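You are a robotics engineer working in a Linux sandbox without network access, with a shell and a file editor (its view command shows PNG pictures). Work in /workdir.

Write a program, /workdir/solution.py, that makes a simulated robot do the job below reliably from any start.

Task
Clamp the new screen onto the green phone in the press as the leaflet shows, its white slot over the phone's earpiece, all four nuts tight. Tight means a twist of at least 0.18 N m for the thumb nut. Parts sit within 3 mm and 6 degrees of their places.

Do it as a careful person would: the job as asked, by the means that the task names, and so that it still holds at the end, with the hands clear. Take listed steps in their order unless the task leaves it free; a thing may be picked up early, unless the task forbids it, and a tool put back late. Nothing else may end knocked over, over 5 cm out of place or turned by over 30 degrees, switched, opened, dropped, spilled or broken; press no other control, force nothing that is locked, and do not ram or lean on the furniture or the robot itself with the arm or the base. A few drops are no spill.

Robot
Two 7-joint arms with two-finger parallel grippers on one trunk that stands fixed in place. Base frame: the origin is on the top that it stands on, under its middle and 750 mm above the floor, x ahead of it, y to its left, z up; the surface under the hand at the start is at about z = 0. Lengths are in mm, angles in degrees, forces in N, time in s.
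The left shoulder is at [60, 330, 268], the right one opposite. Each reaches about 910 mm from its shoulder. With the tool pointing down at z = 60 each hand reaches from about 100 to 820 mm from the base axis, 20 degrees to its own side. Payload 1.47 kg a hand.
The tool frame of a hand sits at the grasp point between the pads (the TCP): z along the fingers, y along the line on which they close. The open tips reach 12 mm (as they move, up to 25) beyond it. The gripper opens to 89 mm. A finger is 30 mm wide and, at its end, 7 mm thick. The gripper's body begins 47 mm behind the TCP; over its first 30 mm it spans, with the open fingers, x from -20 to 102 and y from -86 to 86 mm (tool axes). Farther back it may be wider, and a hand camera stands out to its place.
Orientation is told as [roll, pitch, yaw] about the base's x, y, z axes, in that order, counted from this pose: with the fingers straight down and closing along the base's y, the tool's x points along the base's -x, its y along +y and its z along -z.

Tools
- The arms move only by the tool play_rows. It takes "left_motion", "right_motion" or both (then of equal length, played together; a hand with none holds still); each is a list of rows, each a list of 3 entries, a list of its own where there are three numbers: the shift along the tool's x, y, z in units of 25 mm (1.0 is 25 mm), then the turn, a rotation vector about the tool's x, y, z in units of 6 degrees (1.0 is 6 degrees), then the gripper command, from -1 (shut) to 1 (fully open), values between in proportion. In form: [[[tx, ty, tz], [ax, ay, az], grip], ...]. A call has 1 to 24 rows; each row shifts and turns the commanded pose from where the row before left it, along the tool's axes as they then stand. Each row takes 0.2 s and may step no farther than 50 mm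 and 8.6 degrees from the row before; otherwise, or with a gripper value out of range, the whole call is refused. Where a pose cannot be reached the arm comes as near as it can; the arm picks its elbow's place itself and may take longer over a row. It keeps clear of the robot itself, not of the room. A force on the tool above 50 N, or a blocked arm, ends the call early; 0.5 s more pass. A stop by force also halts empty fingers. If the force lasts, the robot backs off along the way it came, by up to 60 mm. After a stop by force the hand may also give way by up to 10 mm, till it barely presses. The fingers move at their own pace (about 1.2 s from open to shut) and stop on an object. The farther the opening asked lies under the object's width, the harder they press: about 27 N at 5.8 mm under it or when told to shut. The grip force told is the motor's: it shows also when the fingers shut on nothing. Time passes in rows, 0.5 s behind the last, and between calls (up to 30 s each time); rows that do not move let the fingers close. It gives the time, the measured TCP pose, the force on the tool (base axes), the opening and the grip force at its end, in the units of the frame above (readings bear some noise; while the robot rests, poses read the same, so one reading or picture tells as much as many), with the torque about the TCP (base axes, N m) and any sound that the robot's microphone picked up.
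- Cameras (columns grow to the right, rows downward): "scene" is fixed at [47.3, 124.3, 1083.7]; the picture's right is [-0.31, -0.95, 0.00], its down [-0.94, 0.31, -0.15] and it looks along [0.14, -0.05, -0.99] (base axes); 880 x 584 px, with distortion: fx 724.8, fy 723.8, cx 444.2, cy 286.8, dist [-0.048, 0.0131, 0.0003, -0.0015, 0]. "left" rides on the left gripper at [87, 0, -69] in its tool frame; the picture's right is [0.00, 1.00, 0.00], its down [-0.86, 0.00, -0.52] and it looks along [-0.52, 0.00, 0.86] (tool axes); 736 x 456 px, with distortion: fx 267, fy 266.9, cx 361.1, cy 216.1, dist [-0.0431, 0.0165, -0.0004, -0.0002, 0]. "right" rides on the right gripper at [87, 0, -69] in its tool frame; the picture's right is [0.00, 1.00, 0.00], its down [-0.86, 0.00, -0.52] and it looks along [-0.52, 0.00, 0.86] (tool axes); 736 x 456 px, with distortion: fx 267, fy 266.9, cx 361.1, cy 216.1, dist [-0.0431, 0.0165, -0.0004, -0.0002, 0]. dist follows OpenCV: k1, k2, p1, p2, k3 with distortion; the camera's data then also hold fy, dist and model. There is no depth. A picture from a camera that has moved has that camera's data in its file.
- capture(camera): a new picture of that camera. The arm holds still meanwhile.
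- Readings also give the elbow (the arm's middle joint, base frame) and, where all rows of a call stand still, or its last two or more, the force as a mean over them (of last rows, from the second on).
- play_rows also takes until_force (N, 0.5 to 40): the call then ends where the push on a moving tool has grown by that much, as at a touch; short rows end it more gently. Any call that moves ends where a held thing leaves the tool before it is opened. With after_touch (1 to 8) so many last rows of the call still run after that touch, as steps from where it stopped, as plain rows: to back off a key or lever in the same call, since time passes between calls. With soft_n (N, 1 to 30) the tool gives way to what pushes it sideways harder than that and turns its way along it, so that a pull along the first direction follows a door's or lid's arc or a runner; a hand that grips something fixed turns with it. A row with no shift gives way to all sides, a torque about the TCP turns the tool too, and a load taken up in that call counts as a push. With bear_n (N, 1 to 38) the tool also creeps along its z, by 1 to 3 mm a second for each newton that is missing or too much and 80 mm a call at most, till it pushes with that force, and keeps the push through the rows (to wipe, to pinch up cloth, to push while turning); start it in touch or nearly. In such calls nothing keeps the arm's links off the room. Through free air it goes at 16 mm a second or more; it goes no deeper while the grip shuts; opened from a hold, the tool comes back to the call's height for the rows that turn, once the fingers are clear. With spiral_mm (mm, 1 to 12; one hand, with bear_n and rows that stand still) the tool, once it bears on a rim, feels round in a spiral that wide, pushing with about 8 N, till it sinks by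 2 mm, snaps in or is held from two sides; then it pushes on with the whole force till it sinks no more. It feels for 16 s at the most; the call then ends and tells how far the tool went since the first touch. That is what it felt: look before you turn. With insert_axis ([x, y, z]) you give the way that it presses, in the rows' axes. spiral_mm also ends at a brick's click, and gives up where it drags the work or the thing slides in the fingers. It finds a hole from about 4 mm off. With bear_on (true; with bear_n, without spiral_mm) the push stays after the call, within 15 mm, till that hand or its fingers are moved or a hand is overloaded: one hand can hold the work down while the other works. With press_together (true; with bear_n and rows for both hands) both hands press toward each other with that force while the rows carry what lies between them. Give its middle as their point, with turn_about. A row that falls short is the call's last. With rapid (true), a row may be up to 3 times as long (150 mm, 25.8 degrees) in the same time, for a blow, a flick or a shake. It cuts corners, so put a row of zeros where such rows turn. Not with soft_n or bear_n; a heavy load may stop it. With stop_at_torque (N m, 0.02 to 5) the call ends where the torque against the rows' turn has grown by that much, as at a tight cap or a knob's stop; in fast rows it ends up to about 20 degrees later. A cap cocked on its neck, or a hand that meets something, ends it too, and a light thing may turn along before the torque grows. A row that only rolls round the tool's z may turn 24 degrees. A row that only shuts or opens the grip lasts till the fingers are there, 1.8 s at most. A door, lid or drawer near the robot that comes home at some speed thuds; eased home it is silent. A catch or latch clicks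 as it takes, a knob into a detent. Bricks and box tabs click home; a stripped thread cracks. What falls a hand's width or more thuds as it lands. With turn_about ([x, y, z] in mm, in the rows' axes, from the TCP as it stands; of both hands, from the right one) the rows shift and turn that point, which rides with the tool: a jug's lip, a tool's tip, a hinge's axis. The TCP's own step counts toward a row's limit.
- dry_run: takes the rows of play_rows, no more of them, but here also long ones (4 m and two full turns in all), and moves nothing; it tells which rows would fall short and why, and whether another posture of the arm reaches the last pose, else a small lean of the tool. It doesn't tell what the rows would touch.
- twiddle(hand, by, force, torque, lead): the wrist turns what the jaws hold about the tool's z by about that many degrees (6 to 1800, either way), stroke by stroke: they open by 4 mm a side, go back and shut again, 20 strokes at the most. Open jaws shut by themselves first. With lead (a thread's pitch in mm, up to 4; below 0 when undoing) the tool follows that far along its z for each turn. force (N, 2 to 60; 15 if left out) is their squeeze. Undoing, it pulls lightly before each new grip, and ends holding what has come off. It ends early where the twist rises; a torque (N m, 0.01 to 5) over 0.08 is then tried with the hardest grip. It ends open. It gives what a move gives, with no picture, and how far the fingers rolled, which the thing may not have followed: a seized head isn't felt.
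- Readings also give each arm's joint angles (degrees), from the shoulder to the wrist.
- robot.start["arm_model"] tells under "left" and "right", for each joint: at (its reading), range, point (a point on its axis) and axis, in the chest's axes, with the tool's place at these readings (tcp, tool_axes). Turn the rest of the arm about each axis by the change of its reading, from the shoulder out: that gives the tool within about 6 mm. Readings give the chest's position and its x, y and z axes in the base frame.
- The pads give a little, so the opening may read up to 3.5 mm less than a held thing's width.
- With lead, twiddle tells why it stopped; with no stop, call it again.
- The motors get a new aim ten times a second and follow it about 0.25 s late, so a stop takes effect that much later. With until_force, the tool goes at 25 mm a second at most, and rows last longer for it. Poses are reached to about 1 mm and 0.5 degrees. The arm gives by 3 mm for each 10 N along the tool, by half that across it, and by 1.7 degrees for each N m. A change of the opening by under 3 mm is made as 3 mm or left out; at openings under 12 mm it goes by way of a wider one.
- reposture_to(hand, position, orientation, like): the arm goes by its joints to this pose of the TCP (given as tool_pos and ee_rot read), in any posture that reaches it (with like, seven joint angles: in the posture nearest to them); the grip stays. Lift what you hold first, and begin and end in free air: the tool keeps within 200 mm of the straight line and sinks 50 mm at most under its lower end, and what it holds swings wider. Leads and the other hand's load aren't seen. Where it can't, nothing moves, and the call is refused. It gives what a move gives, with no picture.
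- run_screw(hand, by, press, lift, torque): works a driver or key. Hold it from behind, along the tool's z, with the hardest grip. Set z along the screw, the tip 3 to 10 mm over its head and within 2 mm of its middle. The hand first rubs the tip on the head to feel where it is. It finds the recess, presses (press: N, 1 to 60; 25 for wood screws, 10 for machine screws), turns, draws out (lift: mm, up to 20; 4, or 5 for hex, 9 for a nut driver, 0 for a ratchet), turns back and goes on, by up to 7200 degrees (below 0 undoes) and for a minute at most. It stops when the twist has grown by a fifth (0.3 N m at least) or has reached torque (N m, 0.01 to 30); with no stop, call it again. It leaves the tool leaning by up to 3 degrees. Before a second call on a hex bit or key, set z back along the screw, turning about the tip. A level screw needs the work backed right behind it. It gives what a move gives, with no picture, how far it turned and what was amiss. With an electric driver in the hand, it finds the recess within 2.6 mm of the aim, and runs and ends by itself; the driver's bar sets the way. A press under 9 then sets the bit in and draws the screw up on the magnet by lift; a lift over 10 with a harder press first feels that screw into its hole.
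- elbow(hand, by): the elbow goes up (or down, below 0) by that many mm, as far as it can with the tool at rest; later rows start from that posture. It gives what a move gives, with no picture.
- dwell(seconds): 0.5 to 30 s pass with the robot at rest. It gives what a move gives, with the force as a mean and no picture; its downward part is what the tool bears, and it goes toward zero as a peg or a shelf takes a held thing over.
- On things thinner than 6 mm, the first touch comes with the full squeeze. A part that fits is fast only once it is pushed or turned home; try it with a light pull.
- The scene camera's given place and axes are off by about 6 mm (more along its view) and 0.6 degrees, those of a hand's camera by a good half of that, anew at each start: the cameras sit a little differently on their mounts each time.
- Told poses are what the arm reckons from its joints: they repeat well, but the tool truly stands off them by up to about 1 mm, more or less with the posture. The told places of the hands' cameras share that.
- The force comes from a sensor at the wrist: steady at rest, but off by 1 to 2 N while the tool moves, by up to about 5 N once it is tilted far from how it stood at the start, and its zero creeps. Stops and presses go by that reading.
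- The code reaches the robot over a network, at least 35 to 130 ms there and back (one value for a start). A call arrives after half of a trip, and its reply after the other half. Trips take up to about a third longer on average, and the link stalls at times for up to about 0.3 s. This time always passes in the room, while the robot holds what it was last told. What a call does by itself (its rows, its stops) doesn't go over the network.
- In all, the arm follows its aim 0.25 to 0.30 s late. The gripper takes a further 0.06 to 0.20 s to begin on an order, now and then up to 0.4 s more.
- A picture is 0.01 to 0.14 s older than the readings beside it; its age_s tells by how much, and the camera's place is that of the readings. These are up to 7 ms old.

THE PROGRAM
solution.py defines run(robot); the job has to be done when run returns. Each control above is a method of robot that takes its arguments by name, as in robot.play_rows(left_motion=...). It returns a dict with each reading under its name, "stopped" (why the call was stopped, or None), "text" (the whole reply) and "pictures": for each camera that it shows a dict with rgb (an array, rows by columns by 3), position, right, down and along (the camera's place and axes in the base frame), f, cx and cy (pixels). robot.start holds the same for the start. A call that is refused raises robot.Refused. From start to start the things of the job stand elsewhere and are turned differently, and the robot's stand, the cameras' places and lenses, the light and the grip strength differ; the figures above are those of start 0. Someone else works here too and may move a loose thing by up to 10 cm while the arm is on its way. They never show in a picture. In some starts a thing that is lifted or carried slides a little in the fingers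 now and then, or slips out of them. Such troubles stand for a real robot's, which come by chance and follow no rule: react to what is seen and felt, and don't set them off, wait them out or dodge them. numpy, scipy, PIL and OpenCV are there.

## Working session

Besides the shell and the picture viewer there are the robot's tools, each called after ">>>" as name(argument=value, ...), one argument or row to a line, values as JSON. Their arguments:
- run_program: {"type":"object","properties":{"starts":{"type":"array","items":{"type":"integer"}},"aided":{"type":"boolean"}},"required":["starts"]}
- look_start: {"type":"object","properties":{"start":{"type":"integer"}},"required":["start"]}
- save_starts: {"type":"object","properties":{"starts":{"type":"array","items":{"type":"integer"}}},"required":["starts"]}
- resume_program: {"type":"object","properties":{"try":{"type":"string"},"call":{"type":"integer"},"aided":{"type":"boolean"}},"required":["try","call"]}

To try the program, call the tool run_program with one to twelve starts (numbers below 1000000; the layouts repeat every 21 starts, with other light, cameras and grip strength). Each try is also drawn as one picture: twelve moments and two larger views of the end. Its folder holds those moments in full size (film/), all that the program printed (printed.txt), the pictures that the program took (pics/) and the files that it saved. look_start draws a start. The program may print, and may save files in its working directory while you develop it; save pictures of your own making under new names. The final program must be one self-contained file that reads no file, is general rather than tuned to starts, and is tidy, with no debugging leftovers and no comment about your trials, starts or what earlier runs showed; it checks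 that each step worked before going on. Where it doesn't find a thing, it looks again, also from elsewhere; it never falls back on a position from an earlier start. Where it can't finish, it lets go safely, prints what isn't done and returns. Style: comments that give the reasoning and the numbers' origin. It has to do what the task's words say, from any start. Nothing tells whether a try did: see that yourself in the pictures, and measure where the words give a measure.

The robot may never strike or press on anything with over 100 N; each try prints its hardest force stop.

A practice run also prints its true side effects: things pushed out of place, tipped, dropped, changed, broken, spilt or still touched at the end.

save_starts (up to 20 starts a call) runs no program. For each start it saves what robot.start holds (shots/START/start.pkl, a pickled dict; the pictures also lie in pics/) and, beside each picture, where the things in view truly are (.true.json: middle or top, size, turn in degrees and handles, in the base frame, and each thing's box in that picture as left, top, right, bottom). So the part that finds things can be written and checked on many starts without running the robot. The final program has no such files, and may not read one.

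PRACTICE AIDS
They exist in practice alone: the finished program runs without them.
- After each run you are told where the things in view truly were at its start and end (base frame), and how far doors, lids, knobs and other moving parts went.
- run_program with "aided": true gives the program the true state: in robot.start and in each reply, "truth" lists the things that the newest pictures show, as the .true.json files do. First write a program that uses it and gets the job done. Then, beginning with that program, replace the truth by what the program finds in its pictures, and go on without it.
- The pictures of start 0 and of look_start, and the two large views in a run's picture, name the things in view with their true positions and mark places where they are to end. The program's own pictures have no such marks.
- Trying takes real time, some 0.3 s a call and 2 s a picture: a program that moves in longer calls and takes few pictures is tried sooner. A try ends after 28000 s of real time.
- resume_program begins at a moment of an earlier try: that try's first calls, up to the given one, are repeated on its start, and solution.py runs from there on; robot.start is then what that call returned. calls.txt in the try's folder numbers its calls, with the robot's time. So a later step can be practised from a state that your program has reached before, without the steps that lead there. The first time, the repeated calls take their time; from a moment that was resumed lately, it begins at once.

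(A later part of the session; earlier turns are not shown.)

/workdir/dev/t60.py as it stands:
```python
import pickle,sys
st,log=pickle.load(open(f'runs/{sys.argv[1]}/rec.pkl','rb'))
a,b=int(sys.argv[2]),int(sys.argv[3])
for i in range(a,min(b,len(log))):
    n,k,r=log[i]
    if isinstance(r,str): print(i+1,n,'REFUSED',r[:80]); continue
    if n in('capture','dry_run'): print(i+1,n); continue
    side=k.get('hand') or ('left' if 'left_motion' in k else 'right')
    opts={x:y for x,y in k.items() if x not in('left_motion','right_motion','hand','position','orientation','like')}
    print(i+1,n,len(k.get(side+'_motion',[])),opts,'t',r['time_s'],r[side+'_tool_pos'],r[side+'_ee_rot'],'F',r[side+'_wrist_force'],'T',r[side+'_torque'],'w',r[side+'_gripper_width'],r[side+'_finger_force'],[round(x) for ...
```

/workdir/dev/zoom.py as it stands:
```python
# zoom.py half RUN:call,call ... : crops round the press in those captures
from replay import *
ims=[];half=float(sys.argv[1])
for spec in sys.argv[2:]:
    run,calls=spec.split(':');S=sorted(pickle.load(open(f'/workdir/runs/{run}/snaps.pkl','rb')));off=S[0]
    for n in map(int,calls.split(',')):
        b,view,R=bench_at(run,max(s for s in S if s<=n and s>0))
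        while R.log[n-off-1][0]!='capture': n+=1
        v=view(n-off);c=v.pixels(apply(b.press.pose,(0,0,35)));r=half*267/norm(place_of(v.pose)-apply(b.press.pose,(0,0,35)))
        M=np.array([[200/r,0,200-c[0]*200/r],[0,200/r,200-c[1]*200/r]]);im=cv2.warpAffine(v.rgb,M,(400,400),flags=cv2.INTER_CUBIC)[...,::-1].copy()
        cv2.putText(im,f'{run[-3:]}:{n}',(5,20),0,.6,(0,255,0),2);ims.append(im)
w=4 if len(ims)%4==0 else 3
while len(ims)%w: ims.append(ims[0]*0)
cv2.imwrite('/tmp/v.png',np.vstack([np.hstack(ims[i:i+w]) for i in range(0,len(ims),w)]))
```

View /tmp/v.png

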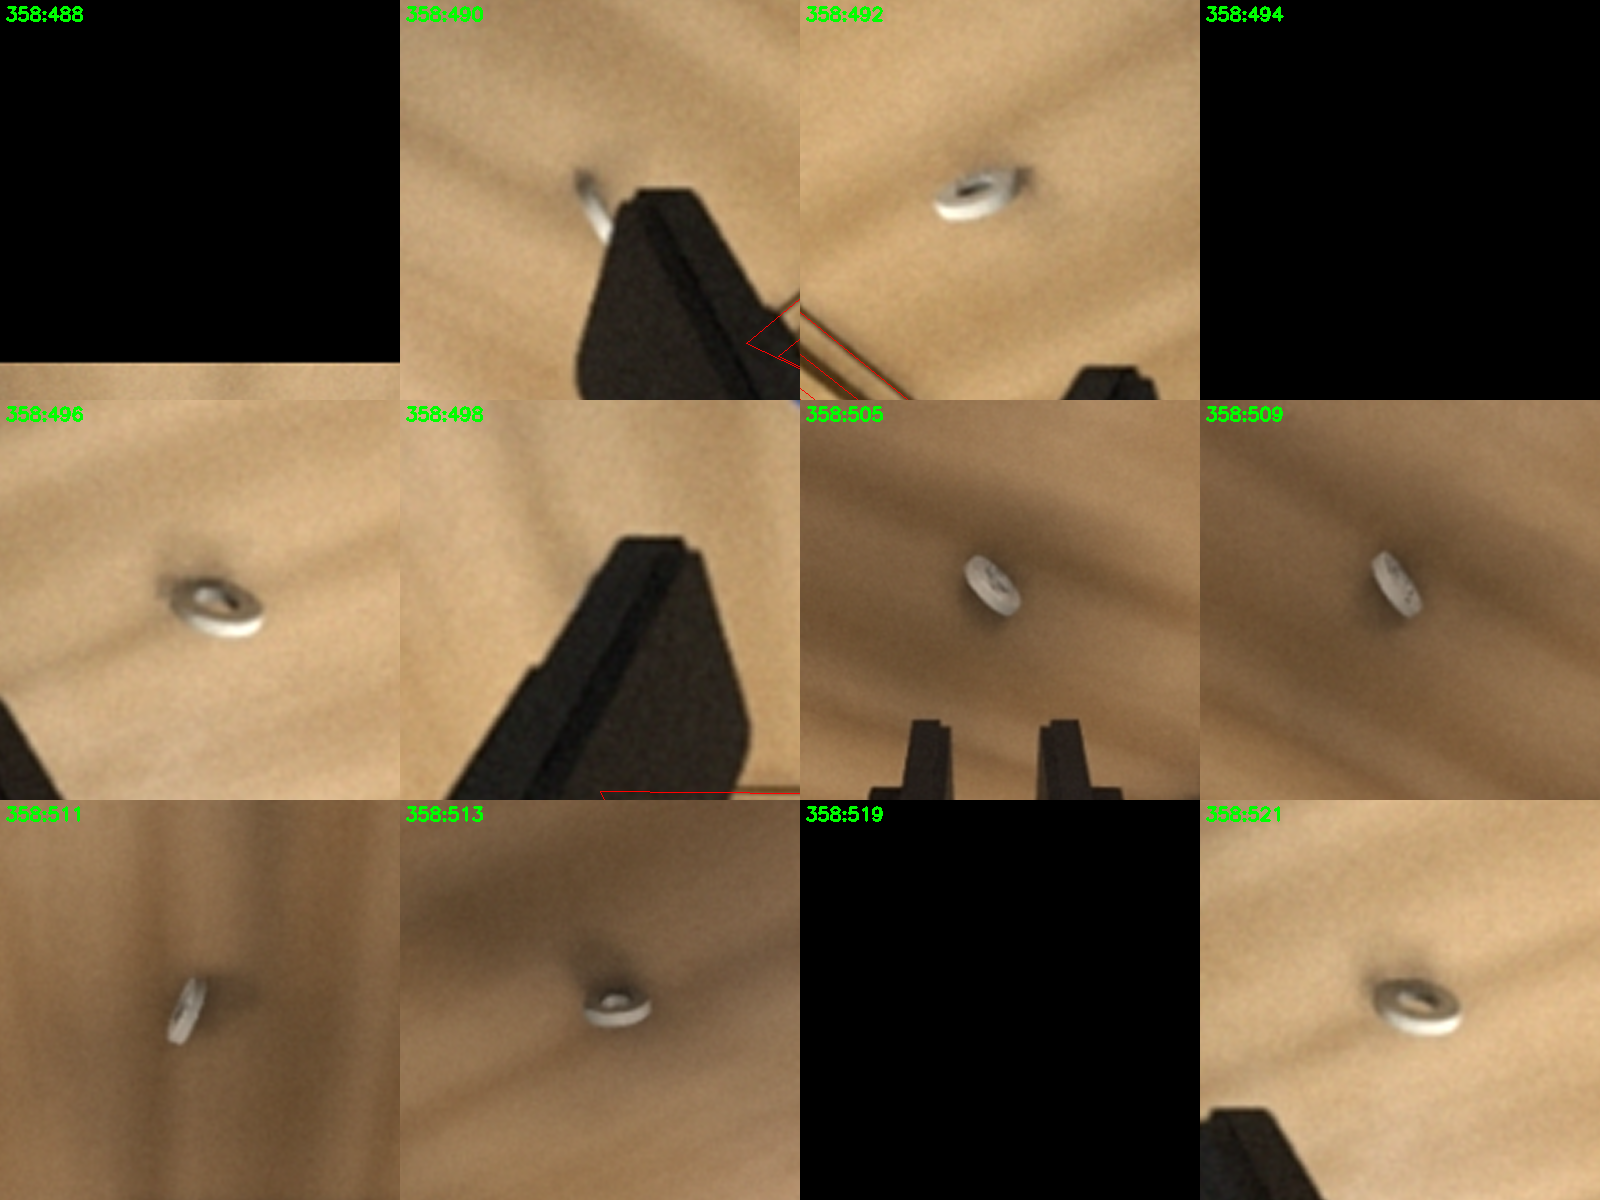

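```bash
cd /workdir && echo ==359; sed -n '372,420p' runs/061_start359/notes.txt | grep -v SNAP | cut -c1-150 | head -32; echo ==361; sed -n '367,420p' runs/061_start361/notes.txt | grep -v SNAP| cut -c1-150 | head -26; echo ==363; sed -n '310,360p' runs/061_start363/notes.txt | grep -v SNAP| cut -c1-150 | head -36
```

```text
==359
707 DROP washer 18 21 [320 344 98] []
709 SETBACK the washer slipped out of the fingers
716 sightings [0.59 344 241 43 52] [0.59 354 240 43 51] [0.47 357 353 56 72]
722 sightings [0.48 369 238 47 60] [0.45 349 380 43 90] [0.45 340 242 47 60]
747 sightings [0.48 363 234 47 60] [0.47 363 234 47 60] [0.46 97 284 10.0 0.00]
755 sightings [0.63 324 357 60 81] [0.40 339 240 45 64] [0.38 363 237 44 64]
765 sightings [0.63 334 239 37 45] [0.46 379 160 20 90] [0.38 319 343 49 0.00]
765 REFOUND washer [334 239 37] 45 None 0.63 []
765 SETBACK no hand can take the washer
771 sightings [0.61 389 352 40 49] [0.53 365 239 47 60] [0.49 318 327 21 -86]
777 sightings [0.64 370 234 44 50] [0.64 360 229 38 47] [0.44 385 359 48 -63]
777 REFOUND washer [370 234 44] 50 None 0.64 []
781 DRAG washer [369 232 54] [-23 -87 0.00] 0.00 4.2 []
782 dragged [347 145 31] [-0.10 0.70 -0.30] [] []
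791 sightings [0.47 360 226 48 90] [0.36 353 227 48 90] [0.33 319 343 49 0.00]
797 sightings [0.60 321 352 57 87] [0.40 351 235 46 65] [0.35 338 241 43 65]
797 REFOUND washer [321 352 57] 87 None 0.60 []
797 SETBACK no hand can take the washer
803 sightings [0.56 353 351 48 81] [0.39 384 353 47 74] [0.39 344 243 47 60]
803 REFOUND washer [353 351 48] 81 None 0.56 []
807 DRAG washer [353 353 59] [58 100 0.00] 0.00 8.2 []
809 dragged [409 454 26] [-1.8 -2.6 6.2] [] []
818 sightings [0.41 385 356 48 90] [0.31 338 318 47 60] [0.21 586 500 20 90]
824 sightings [0.65 361 234 50 -47] [0.48 387 353 42 60] [0.39 354 357 42 60]
824 REFOUND washer [361 234 50] 133 None 0.65 []
824 SETBACK no hand can take the washer
830 sightings [0.50 334 242 47 60] [0.46 341 241 47 60] [0.40 369 307 59 57]
854 sightings [0.46 357 238 47 60] [0.44 94 284 6.8 23] [0.44 349 239 47 60]
860 sightings [0.46 320 323 24 81] [0.42 336 237 45 63] [0.37 357 237 44 63]
866 sightings [0.49 342 238 48 -53] [0.42 383 356 47 68] [0.30 319 343 58 0.00]
876 REFUSED reposture_to it found no way there; nothing moved
882 sightings [0.36 93 288 10.0 0.00] [0.34 319 343 50 0.00] [0.33 42 281 10.0 0.00]
==361
725 DROP washer 13 18 [368 406 98] []
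727 SETBACK the washer slipped out of the fingers
734 sightings [0.92 330 342 14.0 0.00] [0.47 319 411 47 60] [0.43 402 324 44 50]
734 REFOUND washer [330 342 14.0] 0.00 None 0.92 []
734 PLAN washer left [241 103 10.0] 3 1.0 0.00 0.00 [49 -8.3 2.7 165 0.98 23 50]
737 follow [-0.15 0.39 -0.00] 0.87 0.00
740 follow [-0.01 -0.19 -0.00] 0.89 0
742 grip 0.00 [-0.30 -0.80 1.4]
743 follow [-0.55 -0.41 -0.00] 0.68 0
745 held [0.33 -0.08 -0.24 0.72 -0.28 0.00] 0.72
745 press [0.44 -0.59 -0.06] -0.26 0.82
747 held [0.16 -0.02 -0.32 0.49 -0.62 0.00] 0.75
747 press [-0.30 0.22 0.06] -0.45 0.85
749 down [-0.31 -0.42 12.1] [-0.20 -0.80 1.3] True
750 STOP play_rows 2 (left hand): it sank and bears again, or is held from two sides; the commanded pose is now the measured one
750 spiral [-0.53 -0.42 0.86] stopped in row 2 (left hand): it sank and bears again, or is held from two sides; the commanded pose is now th
751 down [-0.58 -0.11 1.8] [-0.20 -0.80 0.90] False
754 press [-0.11 0.27 0.06] -0.17 0.84
754 placed [-0.21 0.19 -0.09 -0.30 -0.05 0.03] 0.76
754 SETBACK no hand can take the washer
761 sightings [0.85 330 342 14.0 0.00] [0.63 393 318 44 52] [0.63 394 319 44 52]
761 REFOUND washer [330 342 14.0] 0.00 None 0.85 []
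761 SETBACK the washer can be neither grasped nor slid clear
761 SETBACK no hand can take the washer
767 sightings [0.84 330 341 14.0 0.00] [0.59 396 319 43 52] [0.58 396 315 44 -55]
767 REFOUND washer [330 341 14.0] 0.00 None 0.84 []
==363
603 DROP washer 16 18 [262 38 98] []
605 SETBACK the washer slipped out of the fingers
612 sightings [0.56 311 129 46 -54] [0.38 318 6.4 45 59] [0.36 303 10.0 44 59]
618 sightings [0.47 307 -0.15 36 -69] [0.36 318 125 48 90] [0.29 374 94 57 0.00]
640 sightings [0.57 352 122 48 -71] [0.47 99 -291 10.0 0.00] [0.45 696 446 24 -88]
646 sightings [0.63 302 3.4 40 50] [0.46 347 125 51 -65] [0.45 324 128 46 65]
652 sightings [0.44 297 3.9 42 -72] [0.36 291 5.2 45 -81] [0.30 374 94 51 0.00]
657 REFUSED reposture_to it found no way there; nothing moved
661 sightings [0.44 83 -277 10.0 0.00] [0.39 280 115 50 0.00] [0.39 262 37 55 0.00]
672 sightings [0.03 373 94 49 0.00] [0.01 373 94 55 0.00] [0.00 280 115 50 0.00]
672 SETBACK a washer is nowhere to be seen
672 PLAN washer left [292 -196 10.0] 1 0.49 0.00 0.00 [64 35 2.7 103 -2.3 43 68]
677 follow [0.47 -0.41 0.00] 0.87 0.00
680 follow [0.20 0.17 0.00] 0.94 0
682 grip 0.00 [-0.70 -0.90 0.50]
683 follow [-0.13 0.02 0.00] 0.82 0
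685 DROP washer 7 12 [265 8.2 96] []
687 SETBACK the washer slipped out of the fingers
694 sightings [0.85 276 -73 0.00 0.00] [0.46 281 103 74 90] [0.40 289 11.8 44 66]
694 REFOUND washer [276 -73 0.00] 0.00 None 0.85 []
694 PLAN washer left [276 -73 0.00] 1 0.27 0.00 0.00 [61 18.4 1.0 131 -0.65 30 -54]
698 follow [0.07 -0.44 -0.00] 0.89 0.00
701 follow [0.10 -0.24 -0.00] 0.83 0
705 grip -0.40 [-1.3 -0.90 5.1]
706 follow [0.10 0.38 -0.00] 0.72 0
708 held [-0.35 -0.08 -0.23 -0.97 -0.57 -0.00] 0.78
708 press [-0.11 -0.60 -0.12] -0.30 0.74
710 held [-0.29 -0.08 -0.20 -0.87 -0.94 0.00] 0.68
710 press [0.17 0.19 -0.05] -0.15 0.76
712 down [-0.22 0.11 7.4] [-0.60 -0.40 0.70] False
713 down [-0.19 0.43 1.6] [-0.80 0.00 0.40] False
716 press [0.49 -0.18 0.01] -0.10 0.82
716 placed [-0.43 0.38 -0.02 -0.32 0.13 0.03] 0.82
716 PLAN washer left [392 -196 10.0] 3 0.59 0.00 0.00 [61 43 -3.6 89 3.2 49 56]
719 follow [0.32 -0.53 -0.00] 0.81 0.00
722 follow [-0.12 -0.07 -0.00] 0.96 0
```

```bash
cd /workdir && for r in $(ls runs | cut -d_ -f1 | sort -u); do n=$(ls -d runs/${r}_* | wc -l); d=$(cat runs/${r}_*/notes.txt 2>/dev/null | grep -c ' DROP '); [ $n -ge 5 ] && echo "$r n=$n inj=$d: $(cat runs/${r}_*/notes.txt 2>/dev/null | grep -o 'the [a-z]* \(slipped\|has slid\)' | sort | uniq -c | awk '{printf "%s %s %s, ", $1,$3,$4}')"; done; du -sh runs; df -h /workdir | tail -1; nproc
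```

```text
010 n=11 inj=0: 
011 n=10 inj=0: 
027 n=12 inj=0: 
033 n=6 inj=0: 2 screen slipped, 1 stop has, 
037 n=7 inj=0: 
048 n=5 inj=30: 9 pad slipped, 8 phone slipped, 7 plate slipped, 6 screen slipped, 
052 n=7 inj=0: 1 nut has, 
056 n=12 inj=0: 
057 n=10 inj=0: 
060 n=11 inj=0: 
061 n=11 inj=60: 8 bar slipped, 1 nut has, 7 nut slipped, 4 pad slipped, 5 phone slipped, 5 plate slipped, 2 screen has, 3 screen slipped, 14 stop slipped, 14 washer slipped, 
10G	runs
/dev/vda        252G   12G   70G  15% /
2
```

```bash
cd /workdir && export OMP_NUM_THREADS=1 && python3 dev/zoom.py 130 061_start359:712,714,716 061_start361:730,732,734 061_start363:608,610,612
```

```text
(no output)
```

View /tmp/v.png

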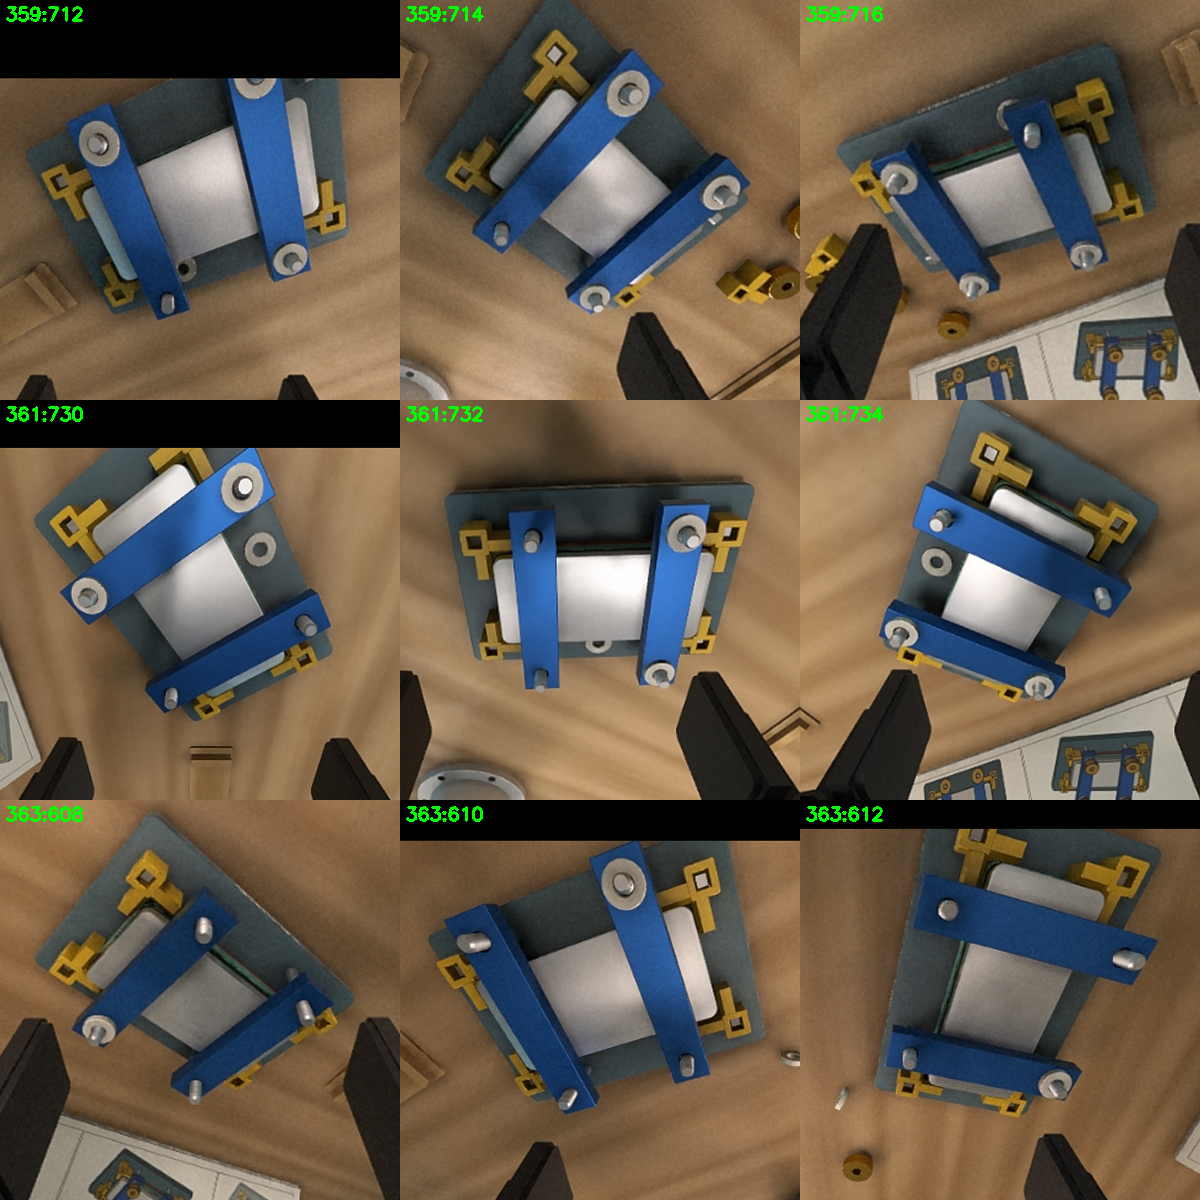

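```bash
cd /workdir && for r in 052 056 057 060; do echo "$r: $(ls runs/${r}_*/notes.txt 2>/dev/null | wc -l)"; cat runs/${r}_*/notes.txt 2>/dev/null | grep SETBACK | sed 's/^[0-9]* SETBACK //' | cut -c1-50 | sort | uniq -c | sort -rn | head -12; done; cat dev/stat.py | head -20
```

```text
052: 7
      3 there is no free way for the right hand
      2 the stop is not where it was
      2 the left hand did not get where it should (stopped
      1 the right hand did not get where it should (stoppe
      1 the pad is not where it was
      1 the nut has slid in the fingers
056: 10
      5 there is no free way for the right hand
      5 the left hand did not get where it should (stopped
      3 the stop is not where it was
      2 the right hand did not get where it should (stoppe
      2 no hand gets there
      1 there is no free way for the left hand
      1 the screen is not where it was
      1 the plate does not go into its place
      1 the phone is not where it was
      1 the fingers did not get hold of the screen
057: 10
     11 the stop can be neither grasped nor slid clear
      9 no hand can take the stop
      6 there is no free way for the right hand
      5 the stop is not where it was
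      5 the left hand did not get where it should (stopped
      1 the right hand did not get where it should (stoppe
      1 the right hand did not get where it should (None)
      1 the press is not where it was
      1 the bar is not where it was
060: 11
      6 the left hand did not get where it should (stopped
      3 there is no free way for the right hand
      2 the fingers did not get hold of the stop
      1 there is no free way for the left hand
      1 the stop is not where it was
      1 the plate does not go into its place
      1 the phone is not where it was
      1 the nut is not where it was
      1 the bar is not where it was
      1 no hand can take the screen
# stat.py RUN word : per kind percentiles of the numbers in notes that begin with that word
import sys,glob,re,numpy as np,collections
np.set_printoptions(suppress=True,precision=1,linewidth=200)
D=collections.defaultdict(list)
for f in glob.glob(f'/workdir/runs/{sys.argv[1]}_start*/notes.txt'):
    k='-'
    for l in open(f):
        w=l.split()
        if len(w)>2 and w[1]=='PLAN': k=w[2]+('' if '] None' not in l else '*')
        if len(w)>2 and w[1]==sys.argv[2]: D[k].append([float(x) for x in re.findall(r'-?\d+\.?\d*',' '.join(w[2:]))][:int(sys.argv[3]) if len(sys.argv)>3 else 7])
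for k,v in D.items():
    n=min(map(len,v));v=np.array([x[:n] for x in v]);print(k,len(v),' | '.join('%.1f %.2f %.1f'%tuple(np.percentile(c,(0,50,100))) for c in v.T))
```

```bash
cd /workdir && grep -n "PLAN\|placed\|DROP\|REFOUND\|neighbour\|DRAG" runs/061_start359/notes.txt | head -48 | cut -c1-130
```

```text
4:39 PLAN stop right [465 82 0.00] 2 0.75 0.00 0.00 [45 34 0.32 104 -0.28 42 -151]
16:60 placed [0.06 -0.23 -0.04 0.14 0.06 -0.83] 0.92
18:60 PLAN stop right [126 -64 0.00] 1 1.8 0.00 0.00 [76 -11.9 0.22 170 0.11 22 123]
23:72 DROP stop 14 19 [226 145 57] []
27:81 REFOUND stop [389 216 14.0] 0.00 None 0.89 []
29:81 PLAN stop left [216 353 0.00] None 5.0 15.0 15.0 [-58 -44 67 172 50 59 147]
36:99 PLAN stop left [429 427 0.00] 3 1.6 0.00 0.00 [-14.7 5.0 0.17 149 -0.03 26 -104]
50:120 placed [0.81 0.59 0.01 0.42 -0.12 0.06] 0.96
52:120 PLAN stop left [389 216 14.0] None 5.2 0.00 0.00 [18.7 -1.3 -0.14 155 -0.00 26 -125]
59:133 PLAN stop right [460 221 0.00] 1 1.1 0.00 0.00 [55 58 -1.8 62 1.7 60 -97]
73:159 placed [-0.59 -0.35 0.45 0.42 0.18 0.03] 0.89
75:159 PLAN stop right [156 287 0.00] None 4.8 15.0 15.0 [74 42 3.8 93 17.7 42 96]
81:169 PLAN stop right [156 287 0.00] None 5.7 30 30 [67 42 8.2 96 37 41 76]
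85:179 DROP stop 11 14 [346 162 58] []
89:188 REFOUND stop [305 194 0.00] 0.00 None 0.85 []
91:188 PLAN stop right [305 194 0.00] None 4.1 0.00 0.00 [64 34 -1.3 104 1.1 42 -83]
98:201 PLAN stop left [343 171 0.00] 0 1.4 0.00 0.00 [31 -0.18 -0.97 157 -0.00 23 90]
112:225 placed [-0.78 1.1 -0.16 0.64 -0.16 0.37] 0.92
114:225 PLAN pad left [558 -25 0.00] 0 0.98 0.00 0.00 [38 42 -2.8 92 2.7 46 -72]
125:246 placed [-1.4 -0.74 -1.3 -0.27 0.04 -0.34] 0.86
127:246 PLAN phone left [224 536 0.00] 0 1.7 0.00 0.00 [-51 -10.1 -0.17 171 -0.09 19.5 -2.9]
138:266 placed [0.02 -0.50 -0.32 0.07 -0.06 -0.16] 0.91
141:266 PLAN screen left [354 480 12.0] 0 1.0 0.00 0.00 [-25 -0.77 -2.0 158 -0.06 23 63]
152:286 placed [-0.66 -0.51 1.1 -0.42 0.15 0.12] 0.97
160:295 PLAN plate left [478 602 0.00] 0 1.1 0.00 0.00 [-33 25 -0.01 122 0.01 33 11.0]
171:314 placed [-0.95 -0.36 0.67 -0.55 2.5 0.26] 0.65
173:314 PLAN bar left [284 96 0.00] 1 0.70 0.00 0.00 [48 -1.3 -2.0 159 -0.12 22 -53]
185:334 placed [0.48 0.71 -0.67 -0.35 -0.22 0.02] 0.88
187:334 PLAN bar left [130 78 0.00] 0 2.0 0.00 0.00 [74 -12.4 0.24 171 0.14 21 124]
192:347 DROP bar 26 31 [367 336 102] []
196:356 REFOUND bar [352 173 11.2] 45 None 0.73 []
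197:356 neighbour nut
200:362 REFOUND nut [376 106 0.00] 0.00 None 0.90 []
201:362 neighbour bar
204:368 REFOUND bar [352 163 0.00] 0.00 None 0.77 []
206:368 PLAN bar left [352 163 0.00] 0 0.57 0.00 0.00 [29 0.72 0.83 156 -0.02 23 28]
212:384 REFOUND bar [352 163 0.00] 0.00 None 0.86 []
214:384 PLAN bar left [352 163 0.00] 0 2.1 0.00 0.00 [29 0.70 0.83 157 -0.02 23 28]
220:400 REFOUND bar [352 163 0.00] 0.00 None 0.85 []
222:400 PLAN bar right [352 163 0.00] None 0.69 0.00 0.00 [59 35 -0.01 103 0.00 42 -118]
228:420 REFOUND bar [351 162 0.00] 0.00 None 0.73 []
230:420 PLAN bar right [351 162 0.00] None 3.1 0.00 0.00 [59 34 -0.01 104 -0.00 42 -119]
236:436 REFOUND bar [351 162 0.00] 0.00 None 0.83 []
238:436 PLAN bar right [351 162 0.00] None 3.2 0.00 0.00 [57 35 2.9 104 -2.5 42 63]
244:452 REFOUND bar [351 162 0.00] 0.00 None 0.77 []
246:452 PLAN bar left [351 162 0.00] None 3.7 0.00 0.00 [29 0.73 0.84 156 -0.02 23 28]
252:473 REFOUND bar [352 163 0.00] 0.00 None 0.80 []
254:473 PLAN bar left [352 163 0.00] 0 6.0 0.00 0.00 [30 -0.68 1.0 158 0.04 22 28]
```

```bash
cd /workdir && for r in 0[3-6]; do :; done; for f in runs/0[3-6]*_start*/notes.txt; do awk -v f=$(basename $(dirname $f)) '/ PLAN /{p=$3} / STOP /&&/left the|no longer|slip|held/&&!/two sides/{print f, p, $0}' $f; done | cut -c1-110 | awk '{print $2}' | sort | uniq -c; grep -h " STOP " runs/060*/notes.txt | cut -d' ' -f3- | sed 's/[0-9]\+//g' | cut -c1-90 | sort | uniq -c | sort -rn | head; ls runs/0[3-6]*_start*/notes.txt | wc -l; python3 dev/zoom.py 200 061_start359:333,352,354,356,358,360,362,364
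```

```text
      1 241
      1 265
      4 bar
     28 nut
      7 pad
     14 phone
      5 plate
     28 screen
     15 stop
      5 washer
    175 play_rows  (left hand): the torque grew by the amount asked; the commanded pose is now the
     38 play_rows  (right hand): the torque grew by the amount asked; the commanded pose is now th
     34 play_rows  (left hand): it sank and bears again, or is held from two sides; the commanded 
      8 CHECK  [-. -. . -. . -.] .
      7 play_rows  (right hand): it sank and bears again, or is held from two sides; the commanded
      6 play_rows  (left hand): the held thing left the tool; the commanded pose is now the measur
      6 CHECK  [-. -. -. -. . -.] .
      5 CHECK  [. -. . -. . -.] .
      5 CHECK  [-. -. -. -. . .] .
      4 CHECK  [-. -. . -. . .] .
107
```

View /tmp/v.png

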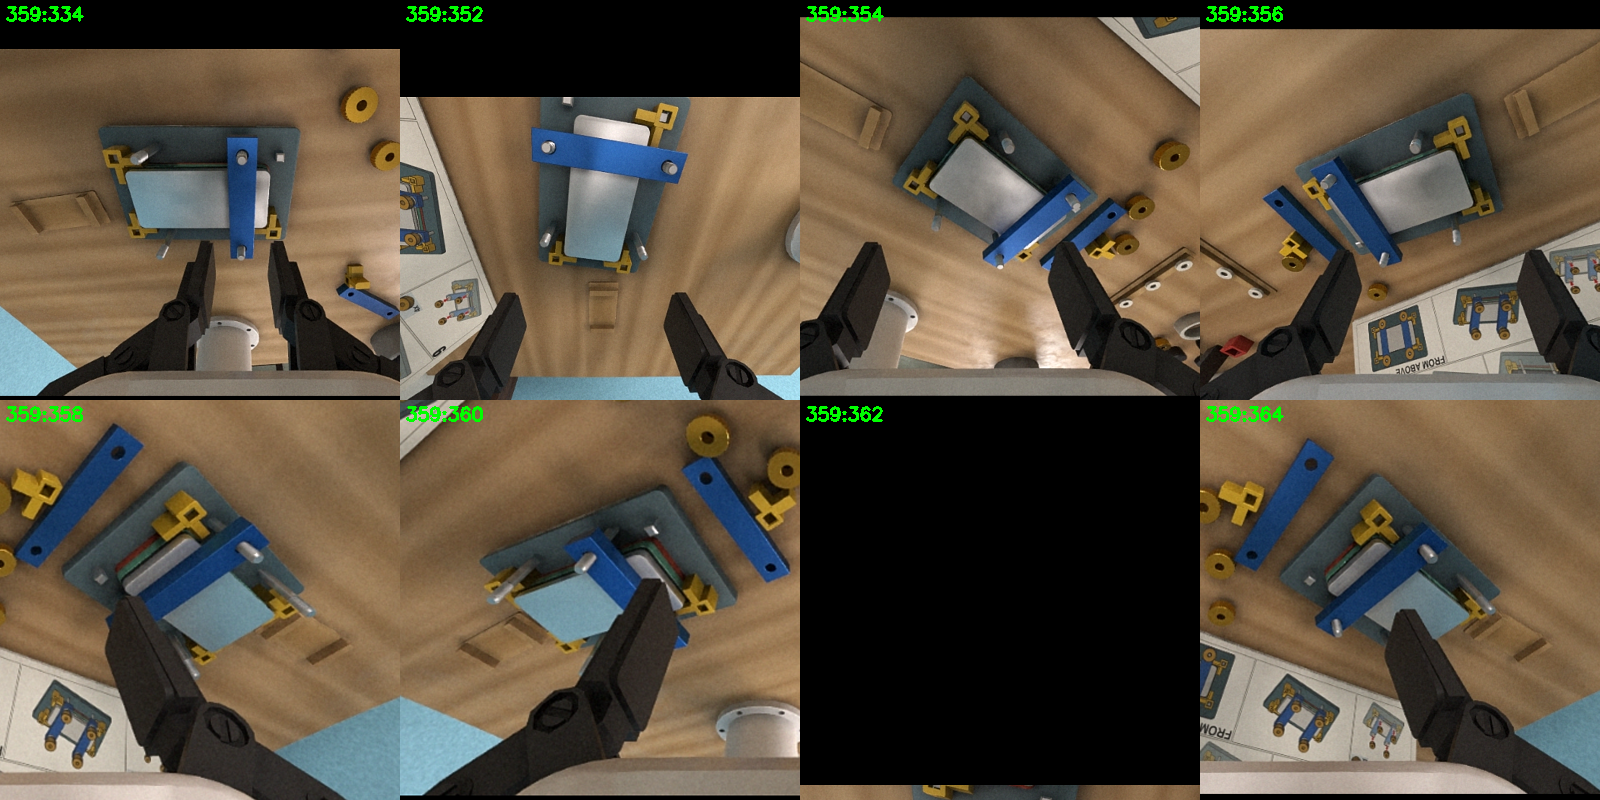

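```bash
cd /workdir && export OMP_NUM_THREADS=1; python3 dev/zoom.py 140 061_start359:225,246,266,286,295,307,314,326; sed -n '160,187p' runs/061_start359/notes.txt | cut -c1-130
```

```text
295 PLAN plate left [478 602 0.00] 0 1.1 0.00 0.00 [-33 25 -0.01 122 0.01 33 11.0]
299 follow [-0.49 0.83 0.34] 0.77 0.00
302 follow [0.08 -0.04 0.03] 0.74 0
304 grip 0.10 [0.50 0.70 0.00]
305 follow [0.18 -0.56 -0.07] 0.88 0
307 held [-0.21 0.08 -0.33 -0.05 0.09 -0.02] 0.73
307 press [0.00 -0.12 0.37] -0.00 0.63
309 held [-0.23 0.11 -0.34 0.18 0.10 -0.08] 0.74
309 press [0.10 -0.11 -0.01] -0.14 0.61
311 down [-0.02 -0.37 0.68] [-0.20 0.20 0.80] True
314 press [-0.07 0.33 -0.09] -0.62 0.62
314 placed [-0.95 -0.36 0.67 -0.55 2.5 0.26] 0.65
314 SNAP 311
314 PLAN bar left [284 96 0.00] 1 0.70 0.00 0.00 [48 -1.3 -2.0 159 -0.12 22 -53]
318 follow [1.2 0.18 -0.02] 0.99 0.00
321 follow [-0.11 0.25 -0.06] 0.93 0
323 grip 0.10 [0.10 0.30 0.20]
324 follow [0.29 0.59 -0.39] 0.97 0
326 held [0.38 -0.19 -0.35 -0.90 -0.16 0.04] 0.86
326 press [-0.54 0.47 -0.33] -0.18 0.56
328 held [0.33 -0.15 -0.31 -0.69 -0.16 0.03] 0.86
328 press [-0.27 -0.10 0.11] -0.32 0.59
330 down [0.63 0.53 19.6] [0.20 0.30 -0.60] False
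331 down [-0.07 0.84 -0.02] [-0.90 0.40 2.3] False
334 press [0.03 -0.02 -0.30] -0.29 0.67
334 placed [0.48 0.71 -0.67 -0.35 -0.22 0.02] 0.88
334 SNAP 331
334 PLAN bar left [130 78 0.00] 0 2.0 0.00 0.00 [74 -12.4 0.24 171 0.14 21 124]
```

View /tmp/v.png

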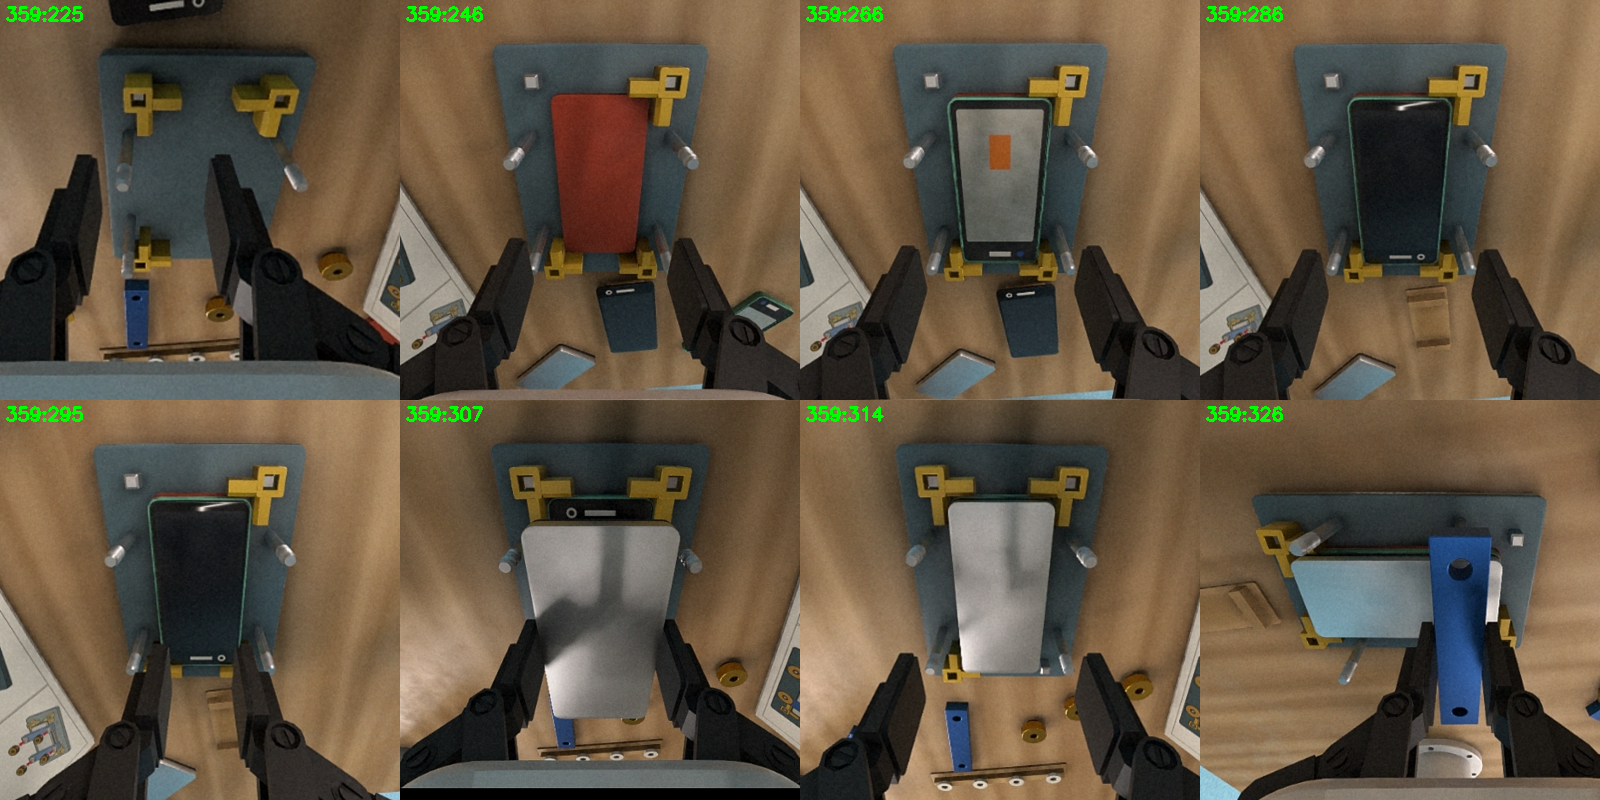

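```bash
cd /workdir && export OMP_NUM_THREADS=1; python3 dev/zoom.py 170 061_start359:158,184,186,188,191,200,204,213; python3 dev/t60.py 061_start359 155 182 | cut -c1-150; sed -n '73,86p' runs/061_start359/notes.txt | cut -c1-150
```

```text
156 play_rows 1 {'until_force': 5} t 257.6 [318.1, 231.9, 43.1] [0.1, 0.3, -99.2] F [0.2, -2.7, 3.0] T [0.02, -0.01, 0.04] w 31.9 27.3 [75, 42, -12, 9
157 play_rows 1 {} t 258.8 [318.5, 232.8, 42.5] [0.1, 0.3, -99.2] F [-0.3, -0.4, 0.4] T [0.07, -0.03, 0.01] w 42.0 0.0 [75, 42, -12, 90, 11, 49, -22] 
158 play_rows 3 {} t 260.0 [318.3, 232.3, 117.7] [0.1, 0.4, -99.2] F [0.1, -0.2, 0.0] T [0.04, 0.02, 0.01] w 42.0 0.1 [75, 35, -13, 87, 9, 58, -21] 
159 capture
160 play_rows 1 {} t 262.4 [317.8, 232.3, 117.1] [0.1, 0.3, -99.2] F [-0.2, 0.0, 0.2] T [0.02, -0.03, 0.01] w 46.1 0.0 [75, 35, -13, 87, 9, 58, -21] 
161 reposture_to REFUSED it found no way there; nothing moved
162 play_rows 20 {} t 266.7 [202.4, 275.4, 109.5] [-4.7, -11.9, 167.3] F [-0.1, -0.4, 0.4] T [0.07, -0.03, 0.0] w 46.1 0.1 [90, 35, -21, 91, 30, 55, 6
163 play_rows 11 {} t 269.5 [279.0, -69.7, 340.8] [-4.8, -11.9, 167.0] F [-0.5, -0.5, 0.2] T [0.08, -0.08, -0.02] w 46.1 0.0 [83, -31, -31, 123, -3, 8
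164 reposture_to REFUSED it found no way there; nothing moved
165 play_rows 16 {} t 272.7 [211.1, 238.6, 168.8] [-2.0, -10.7, 152.1] F [-0.2, -0.2, 0.3] T [0.03, -0.03, 0.0] w 46.1 0.2 [91, 25, -23, 98, 23, 58, 8
166 play_rows 9 {} t 275.1 [280.8, -70.3, 339.3] [-2.3, -10.8, 152.2] F [-0.1, -0.2, 0.1] T [0.02, -0.03, 0.0] w 46.1 0.2 [81, -31, -29, 124, -4, 83, 
167 reposture_to REFUSED it found no way there; nothing moved
168 play_rows 14 {} t 278.0 [211.0, 230.9, 219.2] [-1.8, -10.3, 149.6] F [-0.4, -0.3, 0.5] T [0.04, -0.07, -0.01] w 46.1 0.0 [90, 20, -22, 95, 19, 64,
169 play_rows 9 {} t 280.4 [279.7, -72.4, 338.3] [-2.1, -10.5, 149.6] F [-0.3, -0.1, 0.0] T [0.01, -0.05, -0.01] w 46.1 0.1 [80, -32, -28, 125, -4, 82
170 reposture_to 0 {} t 283.3 [193.7, 269.3, 109.1] [0.1, -29.6, 147.6] F [-0.2, -0.3, -0.1] T [0.06, -0.04, -0.02] w 46.1 0.0 [63, 32, 7, 98, 34, 50,
171 play_rows 1 {} t 284.1 [195.1, 268.4, 95.2] [0.0, -30.1, 147.7] F [-0.1, -0.4, 0.1] T [0.06, -0.02, -0.02] w 46.1 0.0 [63, 33, 8, 98, 35, 48, 77] 
172 capture
173 dry_run
174 play_rows 2 {} t 285.5 [172.4, 285.1, 51.5] [0.0, -30.1, 147.8] F [-0.1, -0.4, 0.3] T [0.07, -0.05, -0.02] w 46.1 0.0 [65, 39, 9, 96, 36, 43, 77] 
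175 capture
176 play_rows 7 {'until_force': 6} t 287.6 [161.8, 291.0, 31.0] [0.0, -30.1, 148.2] F [0.0, -0.4, 0.2] T [0.06, -0.02, -0.01] w 46.1 0.0 [66, 42, 10, 
177 play_rows 1 {} t 289.5 [161.9, 291.0, 31.0] [0.0, -30.1, 148.7] F [-0.3, -0.5, 0.5] T [0.08, -0.07, -0.03] w 33.6 27.4 [66, 42, 10, 95, 36, 41, 76
178 play_rows 14 {} t 292.9 [347.8, 162.4, 58.2] [0.1, -30.4, 135.3] F [-0.1, -0.6, 0.1] T [0.09, -0.02, -0.03] w 37.1 0.1 [47, 32, 4, 106, 40, 47, 66
179 play_rows 1 {} t 294.1 [347.7, 162.4, 58.2] [0.1, -30.4, 135.3] F [0.0, -0.6, 0.1] T [0.09, -0.02, -0.03] w 25.2 0.0 [47, 32, 4, 106, 40, 47, 66] 
180 play_rows 1 {} t 295.3 [347.7, 162.4, 58.1] [0.1, -30.4, 135.3] F [-0.1, -0.5, 0.1] T [0.07, -0.03, -0.03] w 43.2 0.1 [47, 32, 4, 106, 40, 47, 66]
181 play_rows 3 {} t 296.4 [374.2, 135.4, 122.4] [0.0, -30.3, 135.3] F [0.0, -0.3, 0.1] T [0.05, -0.01, -0.01] w 43.2 0.1 [44, 25, 2, 106, 37, 55, 68]
182 play_rows 1 {} t 298.5 [374.3, 135.5, 121.8] [0.1, -30.4, 135.3] F [-0.2, -0.4, 0.0] T [0.06, -0.03, -0.03] w 88.7 0.1 [44, 25, 2, 106, 37, 56, 68
159 placed [-0.59 -0.35 0.45 0.42 0.18 0.03] 0.89
159 SNAP 159
159 PLAN stop right [156 287 0.00] None 4.8 15.0 15.0 [74 42 3.8 93 17.7 42 96]
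161 REFUSED reposture_to it found no way there; nothing moved
164 REFUSED reposture_to it found no way there; nothing moved
167 REFUSED reposture_to it found no way there; nothing moved
169 SETBACK there is no free way for the right hand
169 SNAP 166
169 PLAN stop right [156 287 0.00] None 5.7 30 30 [67 42 8.2 96 37 41 76]
172 follow [0.77 -0.23 0.35] 0.95 5.5
175 follow [0.60 -0.61 0.52] 0.79 0
177 grip -0.30 [-0.30 -0.50 0.50]
179 DROP stop 11 14 [346 162 58] []
181 SETBACK the stop slipped out of the fingers
```

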